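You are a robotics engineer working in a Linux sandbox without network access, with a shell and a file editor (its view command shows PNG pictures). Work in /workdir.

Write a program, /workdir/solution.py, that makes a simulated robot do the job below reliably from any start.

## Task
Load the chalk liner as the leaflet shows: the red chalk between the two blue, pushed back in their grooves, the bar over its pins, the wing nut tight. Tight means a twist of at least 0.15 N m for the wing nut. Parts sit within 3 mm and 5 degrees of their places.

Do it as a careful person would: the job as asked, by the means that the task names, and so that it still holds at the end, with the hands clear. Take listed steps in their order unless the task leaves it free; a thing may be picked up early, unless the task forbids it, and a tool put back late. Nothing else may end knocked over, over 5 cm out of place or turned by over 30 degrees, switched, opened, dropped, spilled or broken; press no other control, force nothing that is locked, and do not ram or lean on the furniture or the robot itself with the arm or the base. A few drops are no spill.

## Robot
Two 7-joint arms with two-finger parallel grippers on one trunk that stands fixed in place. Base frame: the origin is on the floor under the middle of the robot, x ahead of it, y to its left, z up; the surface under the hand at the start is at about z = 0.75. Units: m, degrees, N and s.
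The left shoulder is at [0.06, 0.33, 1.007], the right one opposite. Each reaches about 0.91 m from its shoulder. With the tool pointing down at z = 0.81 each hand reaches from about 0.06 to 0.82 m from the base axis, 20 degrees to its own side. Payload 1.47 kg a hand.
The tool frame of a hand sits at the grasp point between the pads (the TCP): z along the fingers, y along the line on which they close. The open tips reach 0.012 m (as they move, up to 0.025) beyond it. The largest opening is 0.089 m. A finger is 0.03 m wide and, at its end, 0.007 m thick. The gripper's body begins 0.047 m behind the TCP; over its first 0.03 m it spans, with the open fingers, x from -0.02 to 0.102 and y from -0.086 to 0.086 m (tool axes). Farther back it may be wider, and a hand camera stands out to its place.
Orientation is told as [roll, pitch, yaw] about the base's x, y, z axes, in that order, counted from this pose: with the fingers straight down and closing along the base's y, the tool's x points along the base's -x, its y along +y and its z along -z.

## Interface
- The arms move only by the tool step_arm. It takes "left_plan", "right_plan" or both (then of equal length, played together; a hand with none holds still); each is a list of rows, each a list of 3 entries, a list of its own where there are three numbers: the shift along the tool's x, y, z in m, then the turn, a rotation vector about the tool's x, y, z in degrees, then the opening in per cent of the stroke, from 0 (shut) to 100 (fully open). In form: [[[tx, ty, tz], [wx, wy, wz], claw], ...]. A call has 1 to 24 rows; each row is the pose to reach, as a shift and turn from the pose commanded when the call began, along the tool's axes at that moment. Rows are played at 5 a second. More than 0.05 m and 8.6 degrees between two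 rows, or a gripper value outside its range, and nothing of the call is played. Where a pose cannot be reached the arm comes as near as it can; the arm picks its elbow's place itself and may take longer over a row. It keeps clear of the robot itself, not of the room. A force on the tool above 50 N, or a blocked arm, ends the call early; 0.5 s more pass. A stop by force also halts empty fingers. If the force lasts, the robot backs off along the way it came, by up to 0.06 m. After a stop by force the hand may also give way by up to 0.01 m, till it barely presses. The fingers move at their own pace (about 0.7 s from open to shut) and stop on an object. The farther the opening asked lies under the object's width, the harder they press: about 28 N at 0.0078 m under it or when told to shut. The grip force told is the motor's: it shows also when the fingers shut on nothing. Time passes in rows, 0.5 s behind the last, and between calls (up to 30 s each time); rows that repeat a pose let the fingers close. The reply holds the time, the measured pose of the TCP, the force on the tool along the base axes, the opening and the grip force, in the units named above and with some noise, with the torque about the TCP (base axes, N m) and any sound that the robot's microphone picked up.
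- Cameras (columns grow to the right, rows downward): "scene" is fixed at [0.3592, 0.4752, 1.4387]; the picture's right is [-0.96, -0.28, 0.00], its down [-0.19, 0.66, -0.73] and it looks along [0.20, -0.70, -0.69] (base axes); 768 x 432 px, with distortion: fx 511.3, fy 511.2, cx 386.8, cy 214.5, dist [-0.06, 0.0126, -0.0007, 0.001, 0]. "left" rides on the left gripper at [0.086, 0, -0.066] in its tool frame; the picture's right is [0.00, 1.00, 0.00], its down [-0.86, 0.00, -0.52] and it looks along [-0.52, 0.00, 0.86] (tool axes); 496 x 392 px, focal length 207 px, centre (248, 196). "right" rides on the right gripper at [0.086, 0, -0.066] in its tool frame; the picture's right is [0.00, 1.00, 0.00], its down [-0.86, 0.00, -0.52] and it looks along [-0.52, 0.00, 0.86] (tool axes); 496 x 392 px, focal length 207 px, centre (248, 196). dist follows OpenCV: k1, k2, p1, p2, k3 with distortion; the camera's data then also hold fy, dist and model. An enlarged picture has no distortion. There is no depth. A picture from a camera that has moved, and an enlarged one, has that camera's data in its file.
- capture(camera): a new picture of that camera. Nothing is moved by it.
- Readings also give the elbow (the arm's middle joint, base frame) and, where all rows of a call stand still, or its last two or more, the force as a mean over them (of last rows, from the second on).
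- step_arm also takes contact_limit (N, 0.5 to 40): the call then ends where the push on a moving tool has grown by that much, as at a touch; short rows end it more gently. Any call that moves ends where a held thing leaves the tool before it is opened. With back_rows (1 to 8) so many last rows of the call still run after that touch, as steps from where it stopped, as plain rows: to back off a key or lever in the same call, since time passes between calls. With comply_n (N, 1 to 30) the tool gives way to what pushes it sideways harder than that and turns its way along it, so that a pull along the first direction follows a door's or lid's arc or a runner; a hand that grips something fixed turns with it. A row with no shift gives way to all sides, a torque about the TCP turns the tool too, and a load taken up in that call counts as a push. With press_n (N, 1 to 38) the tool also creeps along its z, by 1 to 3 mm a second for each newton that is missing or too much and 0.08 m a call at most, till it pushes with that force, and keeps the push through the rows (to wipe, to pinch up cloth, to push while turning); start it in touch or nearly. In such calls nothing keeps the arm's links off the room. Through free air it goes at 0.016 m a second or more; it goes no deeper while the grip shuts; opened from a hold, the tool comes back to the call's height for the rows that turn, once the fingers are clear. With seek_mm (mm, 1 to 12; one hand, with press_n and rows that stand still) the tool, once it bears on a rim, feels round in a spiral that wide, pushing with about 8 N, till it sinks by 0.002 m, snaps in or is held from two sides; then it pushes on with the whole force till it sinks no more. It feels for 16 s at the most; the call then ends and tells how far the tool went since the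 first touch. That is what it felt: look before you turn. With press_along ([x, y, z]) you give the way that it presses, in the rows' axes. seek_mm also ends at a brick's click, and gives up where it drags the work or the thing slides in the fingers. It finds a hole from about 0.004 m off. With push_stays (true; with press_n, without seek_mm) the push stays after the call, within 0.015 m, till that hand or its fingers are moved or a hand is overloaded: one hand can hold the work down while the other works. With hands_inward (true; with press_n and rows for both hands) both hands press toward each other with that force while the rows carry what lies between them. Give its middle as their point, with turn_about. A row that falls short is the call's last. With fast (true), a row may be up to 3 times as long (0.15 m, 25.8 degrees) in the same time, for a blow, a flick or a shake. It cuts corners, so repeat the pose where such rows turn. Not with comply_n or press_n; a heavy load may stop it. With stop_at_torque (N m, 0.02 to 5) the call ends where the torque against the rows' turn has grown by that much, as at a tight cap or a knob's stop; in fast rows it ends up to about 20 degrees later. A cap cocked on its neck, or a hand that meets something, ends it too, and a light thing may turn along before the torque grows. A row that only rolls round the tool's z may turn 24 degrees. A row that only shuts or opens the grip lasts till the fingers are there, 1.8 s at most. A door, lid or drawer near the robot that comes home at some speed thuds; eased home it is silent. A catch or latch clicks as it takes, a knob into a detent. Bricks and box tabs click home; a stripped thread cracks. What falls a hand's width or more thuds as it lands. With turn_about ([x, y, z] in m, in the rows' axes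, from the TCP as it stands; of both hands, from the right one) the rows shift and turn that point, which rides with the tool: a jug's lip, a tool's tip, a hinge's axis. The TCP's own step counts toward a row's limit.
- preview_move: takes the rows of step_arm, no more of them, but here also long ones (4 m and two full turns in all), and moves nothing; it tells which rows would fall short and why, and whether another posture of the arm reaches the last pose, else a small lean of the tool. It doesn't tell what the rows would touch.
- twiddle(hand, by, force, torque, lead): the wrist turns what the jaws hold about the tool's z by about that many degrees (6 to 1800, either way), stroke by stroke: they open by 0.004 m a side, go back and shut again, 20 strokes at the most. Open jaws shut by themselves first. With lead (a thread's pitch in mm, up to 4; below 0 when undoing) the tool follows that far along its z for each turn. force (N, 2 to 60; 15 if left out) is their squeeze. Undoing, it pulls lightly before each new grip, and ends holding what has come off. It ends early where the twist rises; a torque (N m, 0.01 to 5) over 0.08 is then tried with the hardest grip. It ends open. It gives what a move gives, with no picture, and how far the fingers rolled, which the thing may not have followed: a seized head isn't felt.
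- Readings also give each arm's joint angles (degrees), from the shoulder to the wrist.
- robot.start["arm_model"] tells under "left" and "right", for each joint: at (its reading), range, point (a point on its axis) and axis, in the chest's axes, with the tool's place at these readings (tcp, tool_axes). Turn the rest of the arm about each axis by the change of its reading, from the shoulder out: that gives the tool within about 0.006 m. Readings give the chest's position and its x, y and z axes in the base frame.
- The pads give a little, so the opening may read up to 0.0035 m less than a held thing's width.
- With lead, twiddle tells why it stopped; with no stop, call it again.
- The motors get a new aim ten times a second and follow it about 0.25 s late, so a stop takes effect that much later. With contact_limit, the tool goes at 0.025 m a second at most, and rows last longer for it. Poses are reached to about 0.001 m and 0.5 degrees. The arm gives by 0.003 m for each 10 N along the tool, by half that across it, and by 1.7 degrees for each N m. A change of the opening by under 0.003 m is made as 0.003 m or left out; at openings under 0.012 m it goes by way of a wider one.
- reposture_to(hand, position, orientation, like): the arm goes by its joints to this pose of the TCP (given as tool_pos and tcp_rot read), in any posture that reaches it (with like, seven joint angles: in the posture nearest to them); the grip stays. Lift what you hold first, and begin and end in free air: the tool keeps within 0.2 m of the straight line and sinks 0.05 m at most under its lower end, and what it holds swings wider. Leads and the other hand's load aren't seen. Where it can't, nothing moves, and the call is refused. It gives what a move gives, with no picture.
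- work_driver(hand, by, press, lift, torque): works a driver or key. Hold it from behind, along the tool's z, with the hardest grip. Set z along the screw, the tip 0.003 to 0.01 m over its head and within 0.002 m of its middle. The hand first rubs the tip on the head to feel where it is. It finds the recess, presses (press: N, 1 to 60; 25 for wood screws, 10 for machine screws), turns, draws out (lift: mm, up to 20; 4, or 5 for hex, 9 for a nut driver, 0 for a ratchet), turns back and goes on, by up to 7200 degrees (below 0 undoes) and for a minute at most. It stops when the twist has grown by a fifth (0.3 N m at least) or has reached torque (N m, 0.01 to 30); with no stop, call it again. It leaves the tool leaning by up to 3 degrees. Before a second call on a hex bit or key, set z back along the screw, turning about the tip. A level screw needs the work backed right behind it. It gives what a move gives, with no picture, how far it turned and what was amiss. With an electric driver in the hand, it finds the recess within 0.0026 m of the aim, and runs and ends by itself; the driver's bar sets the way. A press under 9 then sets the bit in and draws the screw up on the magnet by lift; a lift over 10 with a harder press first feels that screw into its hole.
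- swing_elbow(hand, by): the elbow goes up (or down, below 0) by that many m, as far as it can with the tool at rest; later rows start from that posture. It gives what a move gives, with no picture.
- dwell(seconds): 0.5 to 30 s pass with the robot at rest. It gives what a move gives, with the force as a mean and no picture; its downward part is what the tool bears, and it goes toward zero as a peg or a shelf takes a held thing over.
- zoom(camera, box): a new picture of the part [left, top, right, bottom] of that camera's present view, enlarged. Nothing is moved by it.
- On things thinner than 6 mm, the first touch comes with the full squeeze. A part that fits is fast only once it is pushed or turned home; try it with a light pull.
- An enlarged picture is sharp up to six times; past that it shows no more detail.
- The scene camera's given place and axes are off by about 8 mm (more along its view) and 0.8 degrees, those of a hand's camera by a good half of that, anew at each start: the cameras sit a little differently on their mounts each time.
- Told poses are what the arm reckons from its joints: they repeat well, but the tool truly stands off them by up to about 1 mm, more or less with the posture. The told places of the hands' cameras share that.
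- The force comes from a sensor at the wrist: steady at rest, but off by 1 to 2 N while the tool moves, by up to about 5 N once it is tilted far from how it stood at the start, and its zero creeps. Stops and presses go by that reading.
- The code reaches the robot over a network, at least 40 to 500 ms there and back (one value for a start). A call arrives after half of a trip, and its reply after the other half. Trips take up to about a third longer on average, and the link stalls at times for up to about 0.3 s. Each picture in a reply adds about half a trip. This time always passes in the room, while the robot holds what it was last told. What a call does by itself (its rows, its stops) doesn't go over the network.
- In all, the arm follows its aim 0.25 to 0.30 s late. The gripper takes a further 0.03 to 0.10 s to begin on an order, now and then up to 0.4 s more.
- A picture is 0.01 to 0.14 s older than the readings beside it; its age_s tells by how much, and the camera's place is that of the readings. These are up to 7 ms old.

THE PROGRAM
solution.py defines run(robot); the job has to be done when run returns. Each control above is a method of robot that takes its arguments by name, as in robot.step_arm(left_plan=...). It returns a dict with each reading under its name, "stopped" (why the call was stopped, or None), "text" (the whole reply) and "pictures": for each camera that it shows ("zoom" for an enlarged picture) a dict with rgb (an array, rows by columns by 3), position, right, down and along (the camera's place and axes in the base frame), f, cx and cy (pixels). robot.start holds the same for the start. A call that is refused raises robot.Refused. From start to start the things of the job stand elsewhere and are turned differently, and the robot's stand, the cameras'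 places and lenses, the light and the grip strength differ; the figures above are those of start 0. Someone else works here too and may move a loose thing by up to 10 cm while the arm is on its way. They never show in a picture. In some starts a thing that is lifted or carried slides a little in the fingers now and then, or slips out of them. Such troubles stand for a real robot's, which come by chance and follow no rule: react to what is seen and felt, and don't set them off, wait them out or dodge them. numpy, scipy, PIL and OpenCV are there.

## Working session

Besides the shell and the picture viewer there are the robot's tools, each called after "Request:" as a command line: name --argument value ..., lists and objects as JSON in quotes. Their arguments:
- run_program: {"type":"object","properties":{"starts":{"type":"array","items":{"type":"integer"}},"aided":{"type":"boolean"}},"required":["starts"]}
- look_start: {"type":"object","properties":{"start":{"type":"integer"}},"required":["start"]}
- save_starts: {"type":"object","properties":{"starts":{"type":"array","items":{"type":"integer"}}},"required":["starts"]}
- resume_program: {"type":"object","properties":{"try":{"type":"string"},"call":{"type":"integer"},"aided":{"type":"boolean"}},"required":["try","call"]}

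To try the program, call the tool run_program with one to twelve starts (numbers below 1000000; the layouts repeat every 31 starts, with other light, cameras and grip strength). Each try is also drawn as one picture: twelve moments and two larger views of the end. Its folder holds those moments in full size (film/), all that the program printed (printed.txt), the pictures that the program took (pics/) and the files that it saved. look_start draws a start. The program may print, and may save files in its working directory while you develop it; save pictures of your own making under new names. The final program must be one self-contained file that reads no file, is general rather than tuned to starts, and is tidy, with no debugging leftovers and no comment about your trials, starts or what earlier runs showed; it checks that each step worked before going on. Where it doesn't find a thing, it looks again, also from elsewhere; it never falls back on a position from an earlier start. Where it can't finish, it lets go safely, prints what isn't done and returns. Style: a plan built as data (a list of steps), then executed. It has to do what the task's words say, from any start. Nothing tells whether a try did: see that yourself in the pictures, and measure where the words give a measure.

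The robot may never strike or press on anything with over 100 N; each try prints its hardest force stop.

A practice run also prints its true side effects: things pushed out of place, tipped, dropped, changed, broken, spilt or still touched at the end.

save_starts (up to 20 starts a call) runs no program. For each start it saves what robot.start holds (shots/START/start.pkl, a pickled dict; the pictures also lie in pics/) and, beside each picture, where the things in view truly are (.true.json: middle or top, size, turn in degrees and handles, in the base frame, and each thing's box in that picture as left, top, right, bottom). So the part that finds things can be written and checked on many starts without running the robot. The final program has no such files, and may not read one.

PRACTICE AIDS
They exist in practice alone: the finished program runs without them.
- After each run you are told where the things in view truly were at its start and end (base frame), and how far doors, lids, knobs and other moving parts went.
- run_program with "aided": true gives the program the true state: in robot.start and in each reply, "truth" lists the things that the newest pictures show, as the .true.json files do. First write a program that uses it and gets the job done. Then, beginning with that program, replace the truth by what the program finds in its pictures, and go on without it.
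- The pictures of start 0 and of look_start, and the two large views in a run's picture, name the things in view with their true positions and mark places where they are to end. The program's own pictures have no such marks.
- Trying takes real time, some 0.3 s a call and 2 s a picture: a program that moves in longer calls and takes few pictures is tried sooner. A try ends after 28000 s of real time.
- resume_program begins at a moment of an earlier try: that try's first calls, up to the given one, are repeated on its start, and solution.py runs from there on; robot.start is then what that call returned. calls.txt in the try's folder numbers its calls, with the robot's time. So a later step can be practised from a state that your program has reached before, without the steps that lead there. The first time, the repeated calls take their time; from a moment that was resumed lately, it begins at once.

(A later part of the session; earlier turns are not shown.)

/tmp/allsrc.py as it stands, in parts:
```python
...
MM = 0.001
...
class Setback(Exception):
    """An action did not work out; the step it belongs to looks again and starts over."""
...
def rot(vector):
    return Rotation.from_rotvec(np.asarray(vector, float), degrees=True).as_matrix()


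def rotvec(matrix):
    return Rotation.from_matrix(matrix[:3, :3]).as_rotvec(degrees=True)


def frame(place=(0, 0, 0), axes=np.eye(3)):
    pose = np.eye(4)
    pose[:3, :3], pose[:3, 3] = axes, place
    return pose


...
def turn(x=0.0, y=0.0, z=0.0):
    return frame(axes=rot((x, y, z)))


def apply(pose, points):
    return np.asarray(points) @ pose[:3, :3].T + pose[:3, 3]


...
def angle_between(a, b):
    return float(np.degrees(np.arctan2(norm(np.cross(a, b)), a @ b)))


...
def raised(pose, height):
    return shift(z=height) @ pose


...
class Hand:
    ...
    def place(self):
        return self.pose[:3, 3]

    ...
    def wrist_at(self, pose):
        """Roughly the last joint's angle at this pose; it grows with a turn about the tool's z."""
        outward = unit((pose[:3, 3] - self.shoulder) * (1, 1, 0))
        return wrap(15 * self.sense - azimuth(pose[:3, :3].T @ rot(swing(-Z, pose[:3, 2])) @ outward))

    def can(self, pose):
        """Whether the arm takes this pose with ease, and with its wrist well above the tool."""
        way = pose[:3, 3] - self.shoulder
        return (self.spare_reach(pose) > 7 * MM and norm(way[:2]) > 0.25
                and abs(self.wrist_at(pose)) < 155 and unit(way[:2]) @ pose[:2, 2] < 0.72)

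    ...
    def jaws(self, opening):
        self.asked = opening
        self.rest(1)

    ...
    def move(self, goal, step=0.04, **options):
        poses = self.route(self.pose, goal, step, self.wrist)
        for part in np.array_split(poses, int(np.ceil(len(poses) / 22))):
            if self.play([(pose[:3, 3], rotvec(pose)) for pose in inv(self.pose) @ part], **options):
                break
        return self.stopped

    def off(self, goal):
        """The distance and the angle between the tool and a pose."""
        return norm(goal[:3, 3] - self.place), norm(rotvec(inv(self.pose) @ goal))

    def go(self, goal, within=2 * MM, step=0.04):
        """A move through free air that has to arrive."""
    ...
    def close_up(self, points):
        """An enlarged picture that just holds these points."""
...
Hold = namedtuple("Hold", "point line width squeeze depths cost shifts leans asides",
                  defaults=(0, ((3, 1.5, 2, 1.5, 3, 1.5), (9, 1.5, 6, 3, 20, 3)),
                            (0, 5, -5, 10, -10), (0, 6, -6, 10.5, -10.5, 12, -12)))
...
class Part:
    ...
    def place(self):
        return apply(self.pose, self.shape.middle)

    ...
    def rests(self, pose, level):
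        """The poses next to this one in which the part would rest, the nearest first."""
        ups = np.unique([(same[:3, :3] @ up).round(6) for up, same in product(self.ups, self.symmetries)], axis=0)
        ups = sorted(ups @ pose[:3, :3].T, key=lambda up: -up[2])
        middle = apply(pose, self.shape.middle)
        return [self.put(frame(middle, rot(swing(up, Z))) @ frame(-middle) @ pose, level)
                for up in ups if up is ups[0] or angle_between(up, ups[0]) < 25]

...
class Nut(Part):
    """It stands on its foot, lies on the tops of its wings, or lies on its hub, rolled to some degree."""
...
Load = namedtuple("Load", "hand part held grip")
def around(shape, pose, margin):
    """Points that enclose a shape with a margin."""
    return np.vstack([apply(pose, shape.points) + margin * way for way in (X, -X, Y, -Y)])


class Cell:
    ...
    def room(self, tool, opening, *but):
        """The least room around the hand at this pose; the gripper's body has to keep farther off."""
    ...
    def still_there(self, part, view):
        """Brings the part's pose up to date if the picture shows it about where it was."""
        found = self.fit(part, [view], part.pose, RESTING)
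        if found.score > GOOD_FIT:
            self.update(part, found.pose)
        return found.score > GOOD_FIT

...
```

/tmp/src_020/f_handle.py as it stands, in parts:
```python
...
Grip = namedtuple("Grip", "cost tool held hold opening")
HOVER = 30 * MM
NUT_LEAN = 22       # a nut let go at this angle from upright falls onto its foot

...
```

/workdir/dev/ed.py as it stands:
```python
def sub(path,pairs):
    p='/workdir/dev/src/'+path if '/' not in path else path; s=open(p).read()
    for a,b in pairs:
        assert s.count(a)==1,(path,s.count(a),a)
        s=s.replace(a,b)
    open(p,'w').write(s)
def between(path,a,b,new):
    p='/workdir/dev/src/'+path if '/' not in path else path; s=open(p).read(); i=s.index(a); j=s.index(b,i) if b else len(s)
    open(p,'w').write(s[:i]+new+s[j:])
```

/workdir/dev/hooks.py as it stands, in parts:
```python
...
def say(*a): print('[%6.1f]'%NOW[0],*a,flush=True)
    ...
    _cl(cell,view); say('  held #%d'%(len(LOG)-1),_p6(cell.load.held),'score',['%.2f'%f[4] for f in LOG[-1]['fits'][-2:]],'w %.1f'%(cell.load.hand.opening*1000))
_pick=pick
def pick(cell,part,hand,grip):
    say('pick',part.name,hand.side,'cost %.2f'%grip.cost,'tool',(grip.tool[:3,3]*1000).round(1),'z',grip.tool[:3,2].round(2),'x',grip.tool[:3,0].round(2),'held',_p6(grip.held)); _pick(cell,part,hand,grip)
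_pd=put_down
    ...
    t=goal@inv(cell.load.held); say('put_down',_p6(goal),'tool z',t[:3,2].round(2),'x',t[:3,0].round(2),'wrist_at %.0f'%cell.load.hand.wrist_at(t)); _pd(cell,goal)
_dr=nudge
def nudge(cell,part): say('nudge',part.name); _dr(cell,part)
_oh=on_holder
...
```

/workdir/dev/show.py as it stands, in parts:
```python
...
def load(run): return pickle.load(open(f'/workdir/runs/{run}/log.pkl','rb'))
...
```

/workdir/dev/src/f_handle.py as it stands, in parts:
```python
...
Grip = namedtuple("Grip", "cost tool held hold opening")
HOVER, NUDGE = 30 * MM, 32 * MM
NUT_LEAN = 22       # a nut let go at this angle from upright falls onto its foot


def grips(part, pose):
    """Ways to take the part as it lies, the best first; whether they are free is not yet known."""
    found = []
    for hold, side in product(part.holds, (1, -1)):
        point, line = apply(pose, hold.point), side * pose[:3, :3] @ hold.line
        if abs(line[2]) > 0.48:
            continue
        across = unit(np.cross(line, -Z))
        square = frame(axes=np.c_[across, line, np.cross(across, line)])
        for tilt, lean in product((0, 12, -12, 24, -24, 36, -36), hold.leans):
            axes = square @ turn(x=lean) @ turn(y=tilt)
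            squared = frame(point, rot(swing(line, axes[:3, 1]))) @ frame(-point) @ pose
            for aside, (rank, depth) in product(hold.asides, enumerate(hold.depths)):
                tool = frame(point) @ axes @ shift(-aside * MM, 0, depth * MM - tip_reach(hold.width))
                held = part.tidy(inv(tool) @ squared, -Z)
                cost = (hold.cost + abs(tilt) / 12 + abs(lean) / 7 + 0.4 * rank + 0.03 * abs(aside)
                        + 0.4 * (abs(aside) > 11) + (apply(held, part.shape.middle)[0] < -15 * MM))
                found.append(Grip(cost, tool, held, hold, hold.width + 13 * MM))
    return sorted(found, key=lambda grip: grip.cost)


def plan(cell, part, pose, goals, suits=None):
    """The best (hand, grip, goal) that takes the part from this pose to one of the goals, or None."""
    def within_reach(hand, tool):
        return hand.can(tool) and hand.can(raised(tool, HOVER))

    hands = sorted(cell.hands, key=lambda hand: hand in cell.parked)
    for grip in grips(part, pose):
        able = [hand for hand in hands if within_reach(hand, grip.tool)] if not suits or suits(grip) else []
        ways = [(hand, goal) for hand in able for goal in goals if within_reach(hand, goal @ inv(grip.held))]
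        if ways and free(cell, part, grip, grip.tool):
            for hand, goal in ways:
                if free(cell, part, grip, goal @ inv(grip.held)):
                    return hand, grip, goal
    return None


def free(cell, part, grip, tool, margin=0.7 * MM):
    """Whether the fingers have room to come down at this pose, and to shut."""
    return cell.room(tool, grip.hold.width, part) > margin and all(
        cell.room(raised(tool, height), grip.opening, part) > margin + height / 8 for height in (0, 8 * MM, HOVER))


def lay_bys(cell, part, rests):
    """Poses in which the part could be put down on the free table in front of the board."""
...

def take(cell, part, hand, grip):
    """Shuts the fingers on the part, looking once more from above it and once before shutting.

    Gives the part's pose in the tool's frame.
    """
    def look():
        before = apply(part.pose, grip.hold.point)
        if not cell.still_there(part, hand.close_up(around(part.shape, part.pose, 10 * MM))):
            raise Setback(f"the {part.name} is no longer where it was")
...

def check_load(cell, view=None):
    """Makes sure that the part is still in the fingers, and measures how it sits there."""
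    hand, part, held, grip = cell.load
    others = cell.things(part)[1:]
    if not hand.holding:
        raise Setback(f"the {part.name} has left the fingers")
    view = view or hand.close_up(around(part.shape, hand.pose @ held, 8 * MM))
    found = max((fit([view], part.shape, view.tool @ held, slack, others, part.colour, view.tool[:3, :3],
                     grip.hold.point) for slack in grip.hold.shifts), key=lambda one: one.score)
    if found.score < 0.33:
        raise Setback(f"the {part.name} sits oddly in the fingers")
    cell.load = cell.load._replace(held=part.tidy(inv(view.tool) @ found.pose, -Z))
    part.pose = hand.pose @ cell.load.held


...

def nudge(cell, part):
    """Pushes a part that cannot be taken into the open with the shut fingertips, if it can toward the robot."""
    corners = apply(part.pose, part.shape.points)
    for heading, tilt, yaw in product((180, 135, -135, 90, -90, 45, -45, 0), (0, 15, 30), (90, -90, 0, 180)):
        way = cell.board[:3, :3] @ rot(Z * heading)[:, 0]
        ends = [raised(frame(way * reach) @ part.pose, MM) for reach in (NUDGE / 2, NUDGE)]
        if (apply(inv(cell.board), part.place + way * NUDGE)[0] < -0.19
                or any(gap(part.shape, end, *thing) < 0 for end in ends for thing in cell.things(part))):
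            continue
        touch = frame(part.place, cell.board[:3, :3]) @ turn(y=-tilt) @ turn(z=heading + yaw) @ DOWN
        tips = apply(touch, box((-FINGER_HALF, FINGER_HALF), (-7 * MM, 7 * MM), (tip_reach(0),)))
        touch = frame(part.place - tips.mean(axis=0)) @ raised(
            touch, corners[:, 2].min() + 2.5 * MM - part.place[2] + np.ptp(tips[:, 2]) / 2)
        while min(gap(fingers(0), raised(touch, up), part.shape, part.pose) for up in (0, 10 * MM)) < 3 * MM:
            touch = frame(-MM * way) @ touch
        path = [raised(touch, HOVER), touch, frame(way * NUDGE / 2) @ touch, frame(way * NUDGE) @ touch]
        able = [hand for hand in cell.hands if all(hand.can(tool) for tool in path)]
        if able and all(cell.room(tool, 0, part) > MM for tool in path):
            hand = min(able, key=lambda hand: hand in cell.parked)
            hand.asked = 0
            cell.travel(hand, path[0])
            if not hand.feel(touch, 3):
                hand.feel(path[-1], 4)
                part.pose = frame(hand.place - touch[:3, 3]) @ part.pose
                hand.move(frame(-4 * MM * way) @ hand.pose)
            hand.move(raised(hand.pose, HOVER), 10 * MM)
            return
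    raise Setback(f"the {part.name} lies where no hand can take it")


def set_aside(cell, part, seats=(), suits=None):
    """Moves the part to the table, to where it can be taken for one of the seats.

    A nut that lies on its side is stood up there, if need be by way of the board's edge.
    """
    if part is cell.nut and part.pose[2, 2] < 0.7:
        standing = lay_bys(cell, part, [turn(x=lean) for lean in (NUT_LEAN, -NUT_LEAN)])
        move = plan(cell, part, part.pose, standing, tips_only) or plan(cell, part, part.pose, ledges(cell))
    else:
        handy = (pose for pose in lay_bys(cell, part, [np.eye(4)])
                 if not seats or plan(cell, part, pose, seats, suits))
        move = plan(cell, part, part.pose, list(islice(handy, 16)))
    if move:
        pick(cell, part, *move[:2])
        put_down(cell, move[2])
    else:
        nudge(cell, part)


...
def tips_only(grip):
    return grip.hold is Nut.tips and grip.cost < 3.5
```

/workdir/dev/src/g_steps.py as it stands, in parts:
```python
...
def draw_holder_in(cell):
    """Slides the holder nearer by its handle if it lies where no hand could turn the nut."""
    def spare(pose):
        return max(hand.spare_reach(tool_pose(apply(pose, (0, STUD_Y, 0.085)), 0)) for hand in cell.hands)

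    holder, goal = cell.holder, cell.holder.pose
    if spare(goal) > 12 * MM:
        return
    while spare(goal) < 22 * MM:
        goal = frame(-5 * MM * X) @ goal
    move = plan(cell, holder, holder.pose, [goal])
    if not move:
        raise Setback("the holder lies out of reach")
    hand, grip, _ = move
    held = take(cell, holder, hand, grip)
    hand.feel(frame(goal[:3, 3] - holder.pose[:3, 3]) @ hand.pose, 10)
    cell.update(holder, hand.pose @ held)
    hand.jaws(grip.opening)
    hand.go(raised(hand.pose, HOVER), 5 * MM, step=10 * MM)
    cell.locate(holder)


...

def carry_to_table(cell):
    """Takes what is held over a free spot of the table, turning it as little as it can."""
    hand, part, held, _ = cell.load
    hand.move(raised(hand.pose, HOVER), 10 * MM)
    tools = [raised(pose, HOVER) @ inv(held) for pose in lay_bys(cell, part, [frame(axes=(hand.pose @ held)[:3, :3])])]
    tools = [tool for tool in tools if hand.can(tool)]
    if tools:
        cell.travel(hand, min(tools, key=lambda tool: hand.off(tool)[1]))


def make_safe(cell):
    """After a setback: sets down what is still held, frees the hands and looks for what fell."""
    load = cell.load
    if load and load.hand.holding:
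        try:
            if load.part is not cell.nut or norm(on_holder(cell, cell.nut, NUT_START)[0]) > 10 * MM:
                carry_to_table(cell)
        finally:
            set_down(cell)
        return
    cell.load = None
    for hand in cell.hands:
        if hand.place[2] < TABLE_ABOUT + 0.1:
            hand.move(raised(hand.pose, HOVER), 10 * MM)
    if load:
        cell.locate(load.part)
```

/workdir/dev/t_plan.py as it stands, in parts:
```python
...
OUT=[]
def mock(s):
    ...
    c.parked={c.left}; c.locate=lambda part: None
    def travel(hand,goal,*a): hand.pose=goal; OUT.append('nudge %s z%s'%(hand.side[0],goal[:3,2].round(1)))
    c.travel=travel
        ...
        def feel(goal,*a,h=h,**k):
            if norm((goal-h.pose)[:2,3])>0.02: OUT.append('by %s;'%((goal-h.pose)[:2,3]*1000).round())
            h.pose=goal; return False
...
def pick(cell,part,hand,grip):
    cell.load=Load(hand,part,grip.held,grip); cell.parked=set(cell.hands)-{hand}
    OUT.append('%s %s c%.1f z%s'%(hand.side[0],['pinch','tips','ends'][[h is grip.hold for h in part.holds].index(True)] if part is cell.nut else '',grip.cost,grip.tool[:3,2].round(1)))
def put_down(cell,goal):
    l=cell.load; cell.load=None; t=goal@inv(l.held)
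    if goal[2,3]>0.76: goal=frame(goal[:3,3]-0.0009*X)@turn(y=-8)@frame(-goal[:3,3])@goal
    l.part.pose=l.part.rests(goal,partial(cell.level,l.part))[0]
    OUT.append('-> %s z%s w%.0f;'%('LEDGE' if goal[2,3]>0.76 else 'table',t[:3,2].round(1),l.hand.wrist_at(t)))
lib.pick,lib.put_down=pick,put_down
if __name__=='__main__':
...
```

View /workdir/runs/023_start27/film.png

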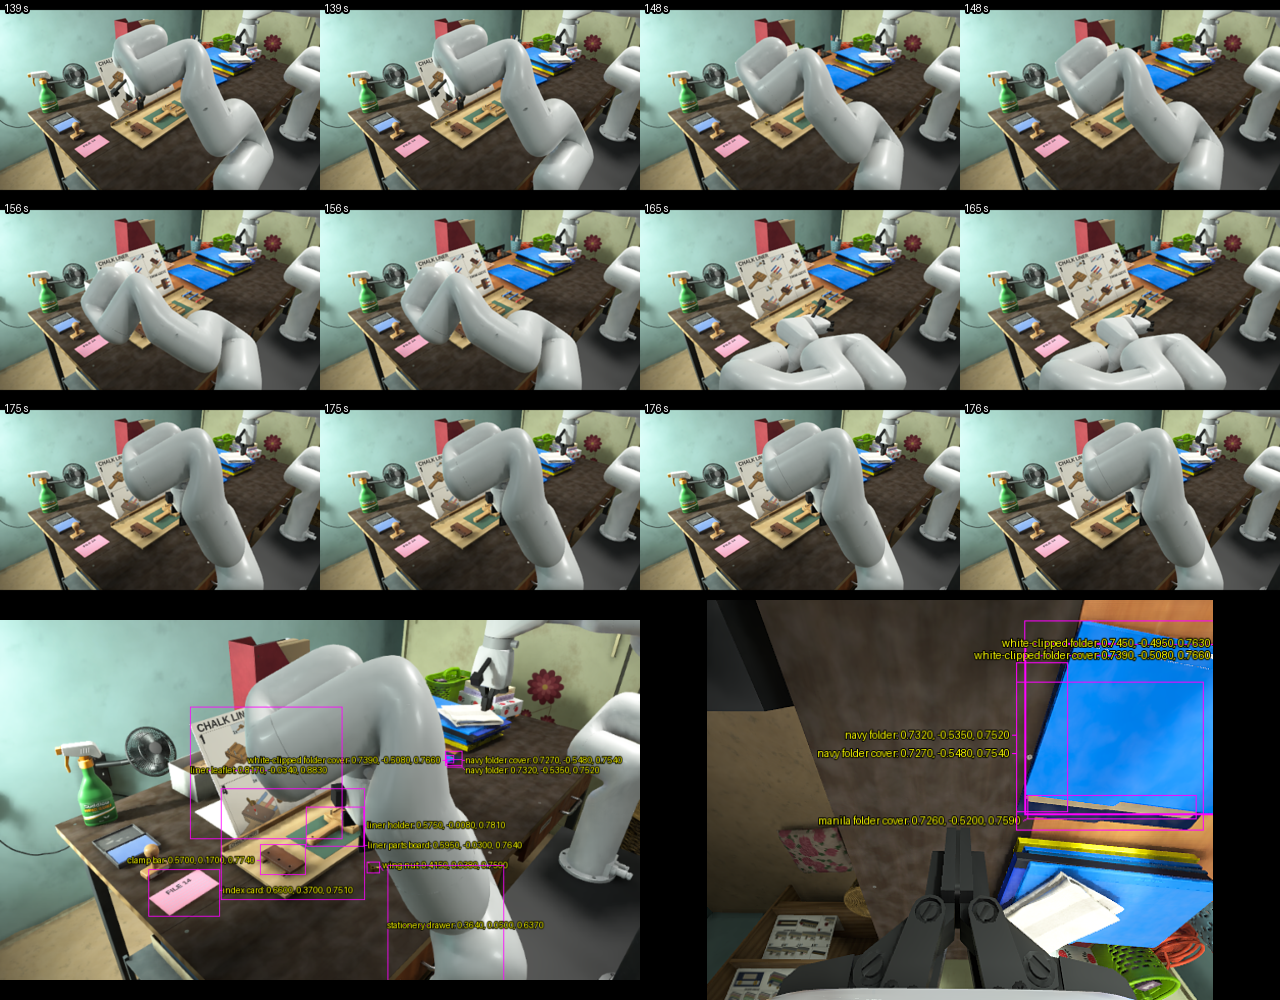

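```bash
cd /workdir; python3 - <<'E'
import sys; sys.path.insert(0,'dev')
from ed import *
sub('f_handle.py',[
('HOVER, NUDGE = 30 * MM, 32 * MM\n','HOVER = 30 * MM\n'),
('def grips(part, pose):','def grips(part, pose, holds):'),
('product(part.holds, (1, -1))','product(holds, (1, -1))'),
('product((0, 12, -12, 24, -24, 36, -36), hold.leans)','product((0, 6, -6, 12, -12, 24, -24, 36, -36, -48, -60), hold.leans)'),
('hold.width + 13 * MM','hold.width + 10 * MM'),
('        nudge(cell, part)\n','        scoop(cell, part)\n'),
])
between('f_handle.py','def plan(','def free(','''def able_hands(cell, *tools):
    """The hands that can come down to all of these poses, the one that is at work first."""
    return [hand for hand in sorted(cell.hands, key=lambda hand: hand in cell.parked)
            if all(hand.can(tool) and hand.can(raised(tool, HOVER)) for tool in tools)]


def plan(cell, part, pose, goals, suits=None):
    """The best (hand, grip, goal) that takes the part from this pose to one of the goals, or None."""
    for grip in filter(suits, grips(part, pose, part.holds)):
        if able_hands(cell, grip.tool) and free(cell, part, grip, grip.tool):
            for hand, goal in product(able_hands(cell, grip.tool), goals):
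                tool = goal @ inv(grip.held)
                if hand.can(tool) and hand.can(raised(tool, HOVER)) and free(cell, part, grip, tool):
                    return hand, grip, goal
    return None


''')
between('f_handle.py','def take(','def check_load(','''def straddle(cell, part, hand, grip):
    """Lowers the open fingers round the part, looking once more from above it and once down there.

    Gives the part's pose in the tool's frame as it will be when they are shut.
    """
    def look():
        before = apply(part.pose, grip.hold.point)
        if not cell.still_there(part, hand.close_up(around(part.shape, part.pose, 10 * MM))):
            raise Setback(f"the {part.name} is no longer where it was")
        if abs(part.pose[2, :3] @ grip.hold.line - planned[2, :3] @ grip.hold.line) > 0.2:
            raise Setback(f"the {part.name} has rolled")
        return apply(part.pose, grip.hold.point) - before

    hand.asked, planned = grip.opening, part.pose
    cell.travel(hand, raised(grip.tool, HOVER))
    moved, point = look(), apply(part.pose, grip.hold.point)
    tool = frame(point) @ turn(z=rotvec(part.pose @ inv(planned))[2]) @ frame(moved - point) @ grip.tool
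    if not free(cell, part, grip, tool, -0.5 * MM):
        raise Setback(f"there is no room beside the {part.name}")
    hand.go(raised(tool, 14 * MM), 0.7 * MM)
    if hand.feel(tool, 3) and hand.place[2] > tool[2, 3] + 1.5 * MM:
        raise Setback(f"the fingers met something on their way to the {part.name}")
    moved = look()
    if norm(moved) > 3.5 * MM:
        raise Setback(f"the {part.name} has moved")
    return frame((moved + tool[:3, 3] - hand.place) @ tool[:3, :3] * (1, 0, 1)) @ grip.held


def shut(hand, part, grip, least):
    """Shuts the fingers, which have to stop between the least width and the planned one."""
    hand.jaws(grip.hold.width - grip.hold.squeeze)
    if not hand.holding or not least < hand.opening < grip.hold.width + 1.5 * MM:
        hand.jaws(grip.opening)
        raise Setback(f"the fingers did not shut on the {part.name}")


def lift(cell, load):
    cell.load = load
    if load.hand.feel(raised(load.hand.pose, 15 * MM), 6, step=4 * MM):
        raise Setback(f"the {load.part.name} does not come up")


def pick(cell, part, hand, grip):
    held = straddle(cell, part, hand, grip)
    shut(hand, part, grip, grip.hold.width - 4 * MM)
    lift(cell, Load(hand, part, held, grip))
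    check_load(cell)


''')
between('f_handle.py','def nudge(','def set_aside(','''def carry_to_table(cell):
    """Takes what is held over a free spot of the table, turning it as little as it can."""
    hand, part, held, _ = cell.load
    hand.move(raised(hand.pose, HOVER), 10 * MM)
    spots = lay_bys(cell, part, [frame(axes=(hand.pose @ held)[:3, :3])])
    tools = [tool for tool in (raised(spot, HOVER) @ inv(held) for spot in spots)
             if hand.can(tool) and cell.room(raised(tool, 3 * MM - HOVER), hand.opening, part) > 0]
    if tools:
        cell.travel(hand, min(tools, key=lambda tool: hand.off(tool)[1]))


def scoop(cell, part):
    """Takes a part that offers no proper hold to the table, between jaws from any side that has room."""
    holds, middle = [], part.feet.mean(axis=0)
    for yaw in range(0, 180, 10):
        line = rot(Z * yaw)[:, 0] @ part.pose[:3, :3]
        along = (part.shape.points - middle) @ line
        width = np.ptp(along)
        if width < 70 * MM:
            holds.append(Hold(middle + line * (along.max() - width / 2), line, width, width, (5.2, 3.5),
                              width / (20 * MM), leans=(0,)))
    for grip in grips(part, part.pose, holds):
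        if able_hands(cell, grip.tool) and free(cell, part, grip, grip.tool):
            hand = able_hands(cell, grip.tool)[0]
            held = straddle(cell, part, hand, grip)
            shut(hand, part, grip, 2 * MM)
            lift(cell, Load(hand, part, held, grip))
            carry_to_table(cell)
            set_down(cell)
            return
    raise Setback(f"the {part.name} lies where no hand can take it")


''')
between('g_steps.py','def carry_to_table(','def make_safe(','')
sub('g_steps.py',[('''    held = take(cell, holder, hand, grip)
''','''    held = straddle(cell, holder, hand, grip)
    shut(hand, holder, grip, grip.hold.width - 6 * MM)
''')])
sub('f_handle.py',[('return grip.hold is Nut.tips and grip.cost < 3.5','return grip.hold is Nut.tips')])
sub('/workdir/dev/hooks.py',[("_dr=nudge\ndef nudge(cell,part): say('nudge',part.name)","_dr=scoop\ndef scoop(cell,part): say('scoop',part.name)"),
("""_pick=pick
def pick(cell,part,hand,grip):
    say('pick',part.name,hand.side,'cost %.2f'%grip.cost,""","""_pick=straddle
def straddle(cell,part,hand,grip):
    say('pick',part.name,hand.side,'cost %.2f'%grip.cost,'w %.1f'%(grip.hold.width*1000),"""),("; _pick(cell,part,hand,grip)","; return _pick(cell,part,hand,grip)")])
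sub('/workdir/dev/t_plan.py',[("lib.pick,lib.put_down=pick,put_down","""def straddle(cell,part,hand,grip): OUT.append('%s SCOOP w%.0f c%.1f z%s;'%(hand.side[0],grip.hold.width*1000,grip.cost,grip.tool[:3,2].round(1))); hand.pose=grip.tool; return grip.held
def set_down(cell):
    l=cell.load; cell.load=None; p=l.hand.pose@l.held; l.part.pose=l.part.rests(p,partial(cell.level,l.part))[0]
    if abs(l.part.pose[2,0])<0.1: l.part.pose=l.part.rests(l.part.pose@turn(z=16),partial(cell.level,l.part))[0]
lib.pick,lib.put_down,lib.straddle,lib.shut,lib.set_down=pick,put_down,straddle,lambda *a:None,set_down"""),
("hand.pose=goal; OUT.append('nudge %s z%s'%(hand.side[0],goal[:3,2].round(1)))","hand.pose=goal"),
("""OUT.append('-> %s z%s w%.0f;'%('LEDGE' if goal[2,3]>0.76 else 'table',t[:3,2].round(1),l.hand.wrist_at(t)))""","""OUT.append('-> %s tilt %.0f;'%('LEDGE' if goal[2,3]>0.76 else 'table',angle_between(t[:3,2],-Z)))"""),
("""'%s %s c%.1f z%s'%(hand.side[0],['pinch','tips','ends'][[h is grip.hold for h in part.holds].index(True)] if part is cell.nut else '',grip.cost,grip.tool[:3,2].round(1))""","""'%s %s c%.1f t%.0f'%(hand.side[0],['pinch','tips','ends'][[h is grip.hold for h in part.holds].index(True)] if part is cell.nut else '',grip.cost,angle_between(grip.tool[:3,2],-Z))""")])
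E
(python3 dev/t_plan.py 234 1 4 6 9 14 > /tmp/p1 2>&1 &  python3 dev/t_plan.py 234 16 17 18 22 27 28 > /tmp/p2 2>&1; wait); cat /tmp/p1 /tmp/p2 | sed 's/. tips c1.2 t24 -> table tilt 6.; . pinch c0.0 t0/OK/'
```

```text
1 2 0 1.3s l tips c1.4 t0 -> LEDGE tilt 16; OK
1 2 180 0.1s l tips c1.6 t0 -> table tilt 68; l pinch c0.0 t0
1 3 0 0.4s l ends c1.5 t0 -> LEDGE tilt 0; OK
1 3 180 0.4s l ends c1.5 t0 -> LEDGE tilt 0; OK
1 4 0 0.8s l ends c1.5 t0 -> LEDGE tilt 0; l tips c1.6 t24 -> table tilt 68; l pinch c0.0 t0
1 4 180 0.6s l ends c1.5 t0 -> LEDGE tilt 0; l tips c1.6 t24 -> table tilt 68; l pinch c0.0 t0
4 2 0 0.1s l tips c1.6 t0 -> table tilt 68; l pinch c0.0 t0
4 2 180 0.8s l tips c1.7 t0 -> LEDGE tilt 16; OK
4 3 0 1.5s l SCOOP w34 c2.0 z[ 0. -0. -1.]; r ends c1.5 t0 -> LEDGE tilt 0; OK
4 3 180 1.4s l SCOOP w34 c1.9 z[-0.  0. -1.]; r ends c1.5 t0 -> LEDGE tilt 0; OK
4 4 0 1.5s l SCOOP w34 c2.0 z[-0.  0. -1.]; l ends c1.5 t0 -> LEDGE tilt 0; l tips c1.6 t24 -> table tilt 68; l pinch c0.0 t0
4 4 180 1.4s l SCOOP w34 c1.9 z[ 0. -0. -1.]; r ends c1.5 t0 -> LEDGE tilt 0; r tips c1.6 t24 -> table tilt 68; l pinch c0.0 t0
6 2 0 1.6s l SCOOP w31 c1.7 z[-0. -0. -1.]; r ends c1.5 t0 -> LEDGE tilt 0; r tips c1.6 t24 -> table tilt 68; r pinch c0.0 t0
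6 2 180 1.6s l SCOOP w31 c1.6 z[ 0.  0. -1.]; r ends c1.5 t0 -> LEDGE tilt 0; r tips c1.6 t24 -> table tilt 68; r pinch c0.0 t0
6 3 0 1.1s l SCOOP w28 c1.6 z[-0. -0. -1.]; r ends c1.5 t0 -> LEDGE tilt 0; OK
6 3 180 1.4s l SCOOP w28 c1.4 z[ 0.  0. -1.]; r ends c1.5 t0 -> LEDGE tilt 0; OK
6 4 0 1.6s l SCOOP w34 c1.9 z[ 0.  0. -1.]; r ends c1.5 t0 -> LEDGE tilt 0; r tips c1.6 t24 -> table tilt 68; r pinch c0.0 t0
6 4 180 1.4s l SCOOP w34 c1.7 z[-0. -0. -1.]; r ends c1.5 t0 -> LEDGE tilt 0; r tips c1.6 t24 -> table tilt 68; r pinch c0.0 t0
9 2 0 1.2s l SCOOP w28 c1.6 z[-0. -0. -1.]; l ends c1.5 t0 -> LEDGE tilt 0; l tips c1.6 t24 -> table tilt 68; l pinch c0.0 t0
9 2 180 1.2s l SCOOP w26 c1.5 z[-0.  0. -1.]; r ends c1.5 t0 -> LEDGE tilt 0; r tips c1.6 t24 -> table tilt 68; r pinch c0.0 t0
9 3 0 1.4s l SCOOP w29 c1.8 z[ 0. -0. -1.]; l ends c1.5 t0 -> LEDGE tilt 0; OK
9 3 180 1.0s l SCOOP w32 c1.6 z[ 0.  0. -1.]; r ends c1.5 t0 -> LEDGE tilt 0; OK
9 4 0 1.2s l SCOOP w25 c1.4 z[ 0.  0. -1.]; r ends c1.5 t0 -> LEDGE tilt 0; r tips c1.6 t24 -> table tilt 68; r pinch c0.0 t0
9 4 180 1.6s l SCOOP w20 c1.3 z[-0.  0. -1.]; r ends c1.5 t0 -> LEDGE tilt 0; r tips c1.6 t24 -> table tilt 68; r pinch c0.0 t0
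14 2 0 1.1s l SCOOP w32 c5.3 z[ 0.6  0.1 -0.8]; r ends c1.5 t0 -> LEDGE tilt 0; r tips c1.6 t24 -> table tilt 68; r pinch c0.0 t0
14 2 180 0.6s the wing nut lies where no hand can take it
14 3 0 1.1s l SCOOP w34 c5.4 z[ 0.6  0.1 -0.8]; r ends c1.5 t0 -> LEDGE tilt 0; OK
14 3 180 0.6s the wing nut lies where no hand can take it
14 4 0 1.0s l SCOOP w28 c5.1 z[ 0.6  0.1 -0.8]; r ends c1.5 t0 -> LEDGE tilt 0; r tips c1.6 t24 -> table tilt 68; r pinch c0.0 t0
14 4 180 0.6s the wing nut lies where no hand can take it
16 2 0 1.6s l SCOOP w32 c1.9 z[ 0. -0. -1.]; l ends c1.5 t0 -> LEDGE tilt 0; l tips c1.6 t24 -> table tilt 68; l pinch c0.0 t0
16 2 180 1.3s l SCOOP w32 c1.8 z[-0.  0. -1.]; r ends c1.5 t0 -> LEDGE tilt 0; r tips c1.6 t24 -> table tilt 68; r pinch c0.0 t0
16 3 0 1.5s l SCOOP w34 c2.5 z[ 0. -0. -1.]; r ends c1.5 t0 -> LEDGE tilt 0; OK
16 3 180 1.1s l SCOOP w34 c1.9 z[-0.  0. -1.]; r ends c1.5 t0 -> LEDGE tilt 0; OK
16 4 0 1.2s l SCOOP w28 c1.7 z[-0.  0. -1.]; l ends c1.5 t0 -> LEDGE tilt 0; l tips c1.6 t24 -> table tilt 68; l pinch c0.0 t0
16 4 180 1.2s l SCOOP w28 c1.6 z[ 0. -0. -1.]; r ends c1.5 t0 -> LEDGE tilt 0; r tips c1.6 t24 -> table tilt 68; r pinch c0.0 t0
17 2 0 1.0s l tips c1.4 t0 -> LEDGE tilt 16; OK
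17 2 180 0.1s l tips c1.6 t0 -> table tilt 68; l pinch c0.0 t0
17 3 0 0.6s l ends c1.5 t0 -> LEDGE tilt 0; OK
17 3 180 0.5s l ends c1.5 t0 -> LEDGE tilt 0; OK
17 4 0 0.6s l ends c1.5 t0 -> LEDGE tilt 0; l tips c1.6 t24 -> table tilt 68; l pinch c0.0 t0
17 4 180 0.6s l ends c1.5 t0 -> LEDGE tilt 0; l tips c1.6 t24 -> table tilt 68; l pinch c0.0 t0
18 2 0 0.1s l tips c1.6 t0 -> table tilt 68; l pinch c0.0 t0
18 2 180 1.3s l tips c1.4 t0 -> LEDGE tilt 16; OK
18 3 0 1.1s l SCOOP w19 c0.9 z[ 0.  0. -1.]; r ends c1.5 t0 -> LEDGE tilt 0; OK
18 3 180 1.3s l SCOOP w19 c0.9 z[-0. -0. -1.]; r ends c1.5 t0 -> LEDGE tilt 0; OK
18 4 0 0.6s l ends c1.9 t0 -> LEDGE tilt 0; OK
18 4 180 0.6s l ends c1.9 t0 -> LEDGE tilt 0; OK
22 2 0 1.6s l SCOOP w17 c0.9 z[-0.  0. -1.]; r ends c1.5 t0 -> LEDGE tilt 0; r tips c1.6 t24 -> table tilt 68; l pinch c0.0 t0
22 2 180 1.6s l SCOOP w17 c0.9 z[ 0. -0. -1.]; r ends c1.5 t0 -> LEDGE tilt 0; r tips c1.6 t24 -> table tilt 68; l pinch c0.0 t0
22 3 0 0.6s l ends c1.5 t0 -> LEDGE tilt 0; OK
22 3 180 0.4s l ends c1.5 t0 -> LEDGE tilt 0; OK
22 4 0 0.5s l ends c2.4 t6 -> LEDGE tilt 6; l tips c1.6 t24 -> table tilt 68; l pinch c0.0 t0
22 4 180 0.8s l ends c2.4 t6 -> LEDGE tilt 6; OK
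27 2 0 0.1s l tips c1.6 t0 -> table tilt 68; l pinch c0.0 t0
27 2 180 1.4s l tips c1.4 t0 -> LEDGE tilt 16; OK
27 3 0 1.2s l SCOOP w19 c1.0 z[-0. -0. -1.]; r ends c1.5 t0 -> LEDGE tilt 0; OK
27 3 180 1.4s l SCOOP w19 c1.0 z[-0. -0. -1.]; r ends c1.5 t0 -> LEDGE tilt 0; OK
27 4 0 0.8s l ends c1.5 t0 -> LEDGE tilt 0; l tips c1.6 t24 -> table tilt 68; l pinch c0.0 t0
27 4 180 0.7s l ends c1.5 t0 -> LEDGE tilt 0; l tips c1.6 t24 -> table tilt 68; l pinch c0.0 t0
28 2 0 0.5s r tips c5.6 t36 -> LEDGE tilt 39; OK
28 2 180 0.5s r tips c5.6 t36 -> LEDGE tilt 39; OK
28 3 0 0.8s l SCOOP w21 c1.9 z[ 0.1 -0.  -1. ]; r ends c1.5 t0 -> LEDGE tilt 0; OK
28 3 180 1.4s l SCOOP w21 c1.9 z[ 0.1 -0.  -1. ]; r ends c1.5 t0 -> LEDGE tilt 0; OK
28 4 0 1.3s l SCOOP w28 c2.5 z[ 0.1 -0.  -1. ]; r ends c1.5 t0 -> LEDGE tilt 0; r tips c1.6 t24 -> table tilt 68; r pinch c0.0 t0
28 4 180 0.9s l SCOOP w28 c2.3 z[ 0.1 -0.  -1. ]; r ends c1.5 t0 -> LEDGE tilt 0; r tips c1.6 t24 -> table tilt 68; r pinch c0.0 t0
```

```bash
cd /workdir && dev/build.sh && wc -l solution.py dev/src/*.py && ls runs | tail -8 && cat dev/build.sh
```

```text
1912 solution.py
  1912 solution.py
   286 dev/src/a_geom.py
   166 dev/src/b_hand.py
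   257 dev/src/c_view.py
   173 dev/src/d_parts.py
   224 dev/src/e_cell.py
   239 dev/src/f_handle.py
   419 dev/src/g_steps.py
    53 dev/src/z_plan.py
  3729 total
020_start0
020_start27
021_start27
021_start28
022_start27
023_start27
024_start27
025_start27
#!/bin/bash
cd /workdir
if [ "$1" = final ]; then cat dev/src/*.py > solution.py; else cat dev/src/*.py dev/hooks.py $1 > solution.py; fi
python3 -c "import solution" && wc -l solution.py
```

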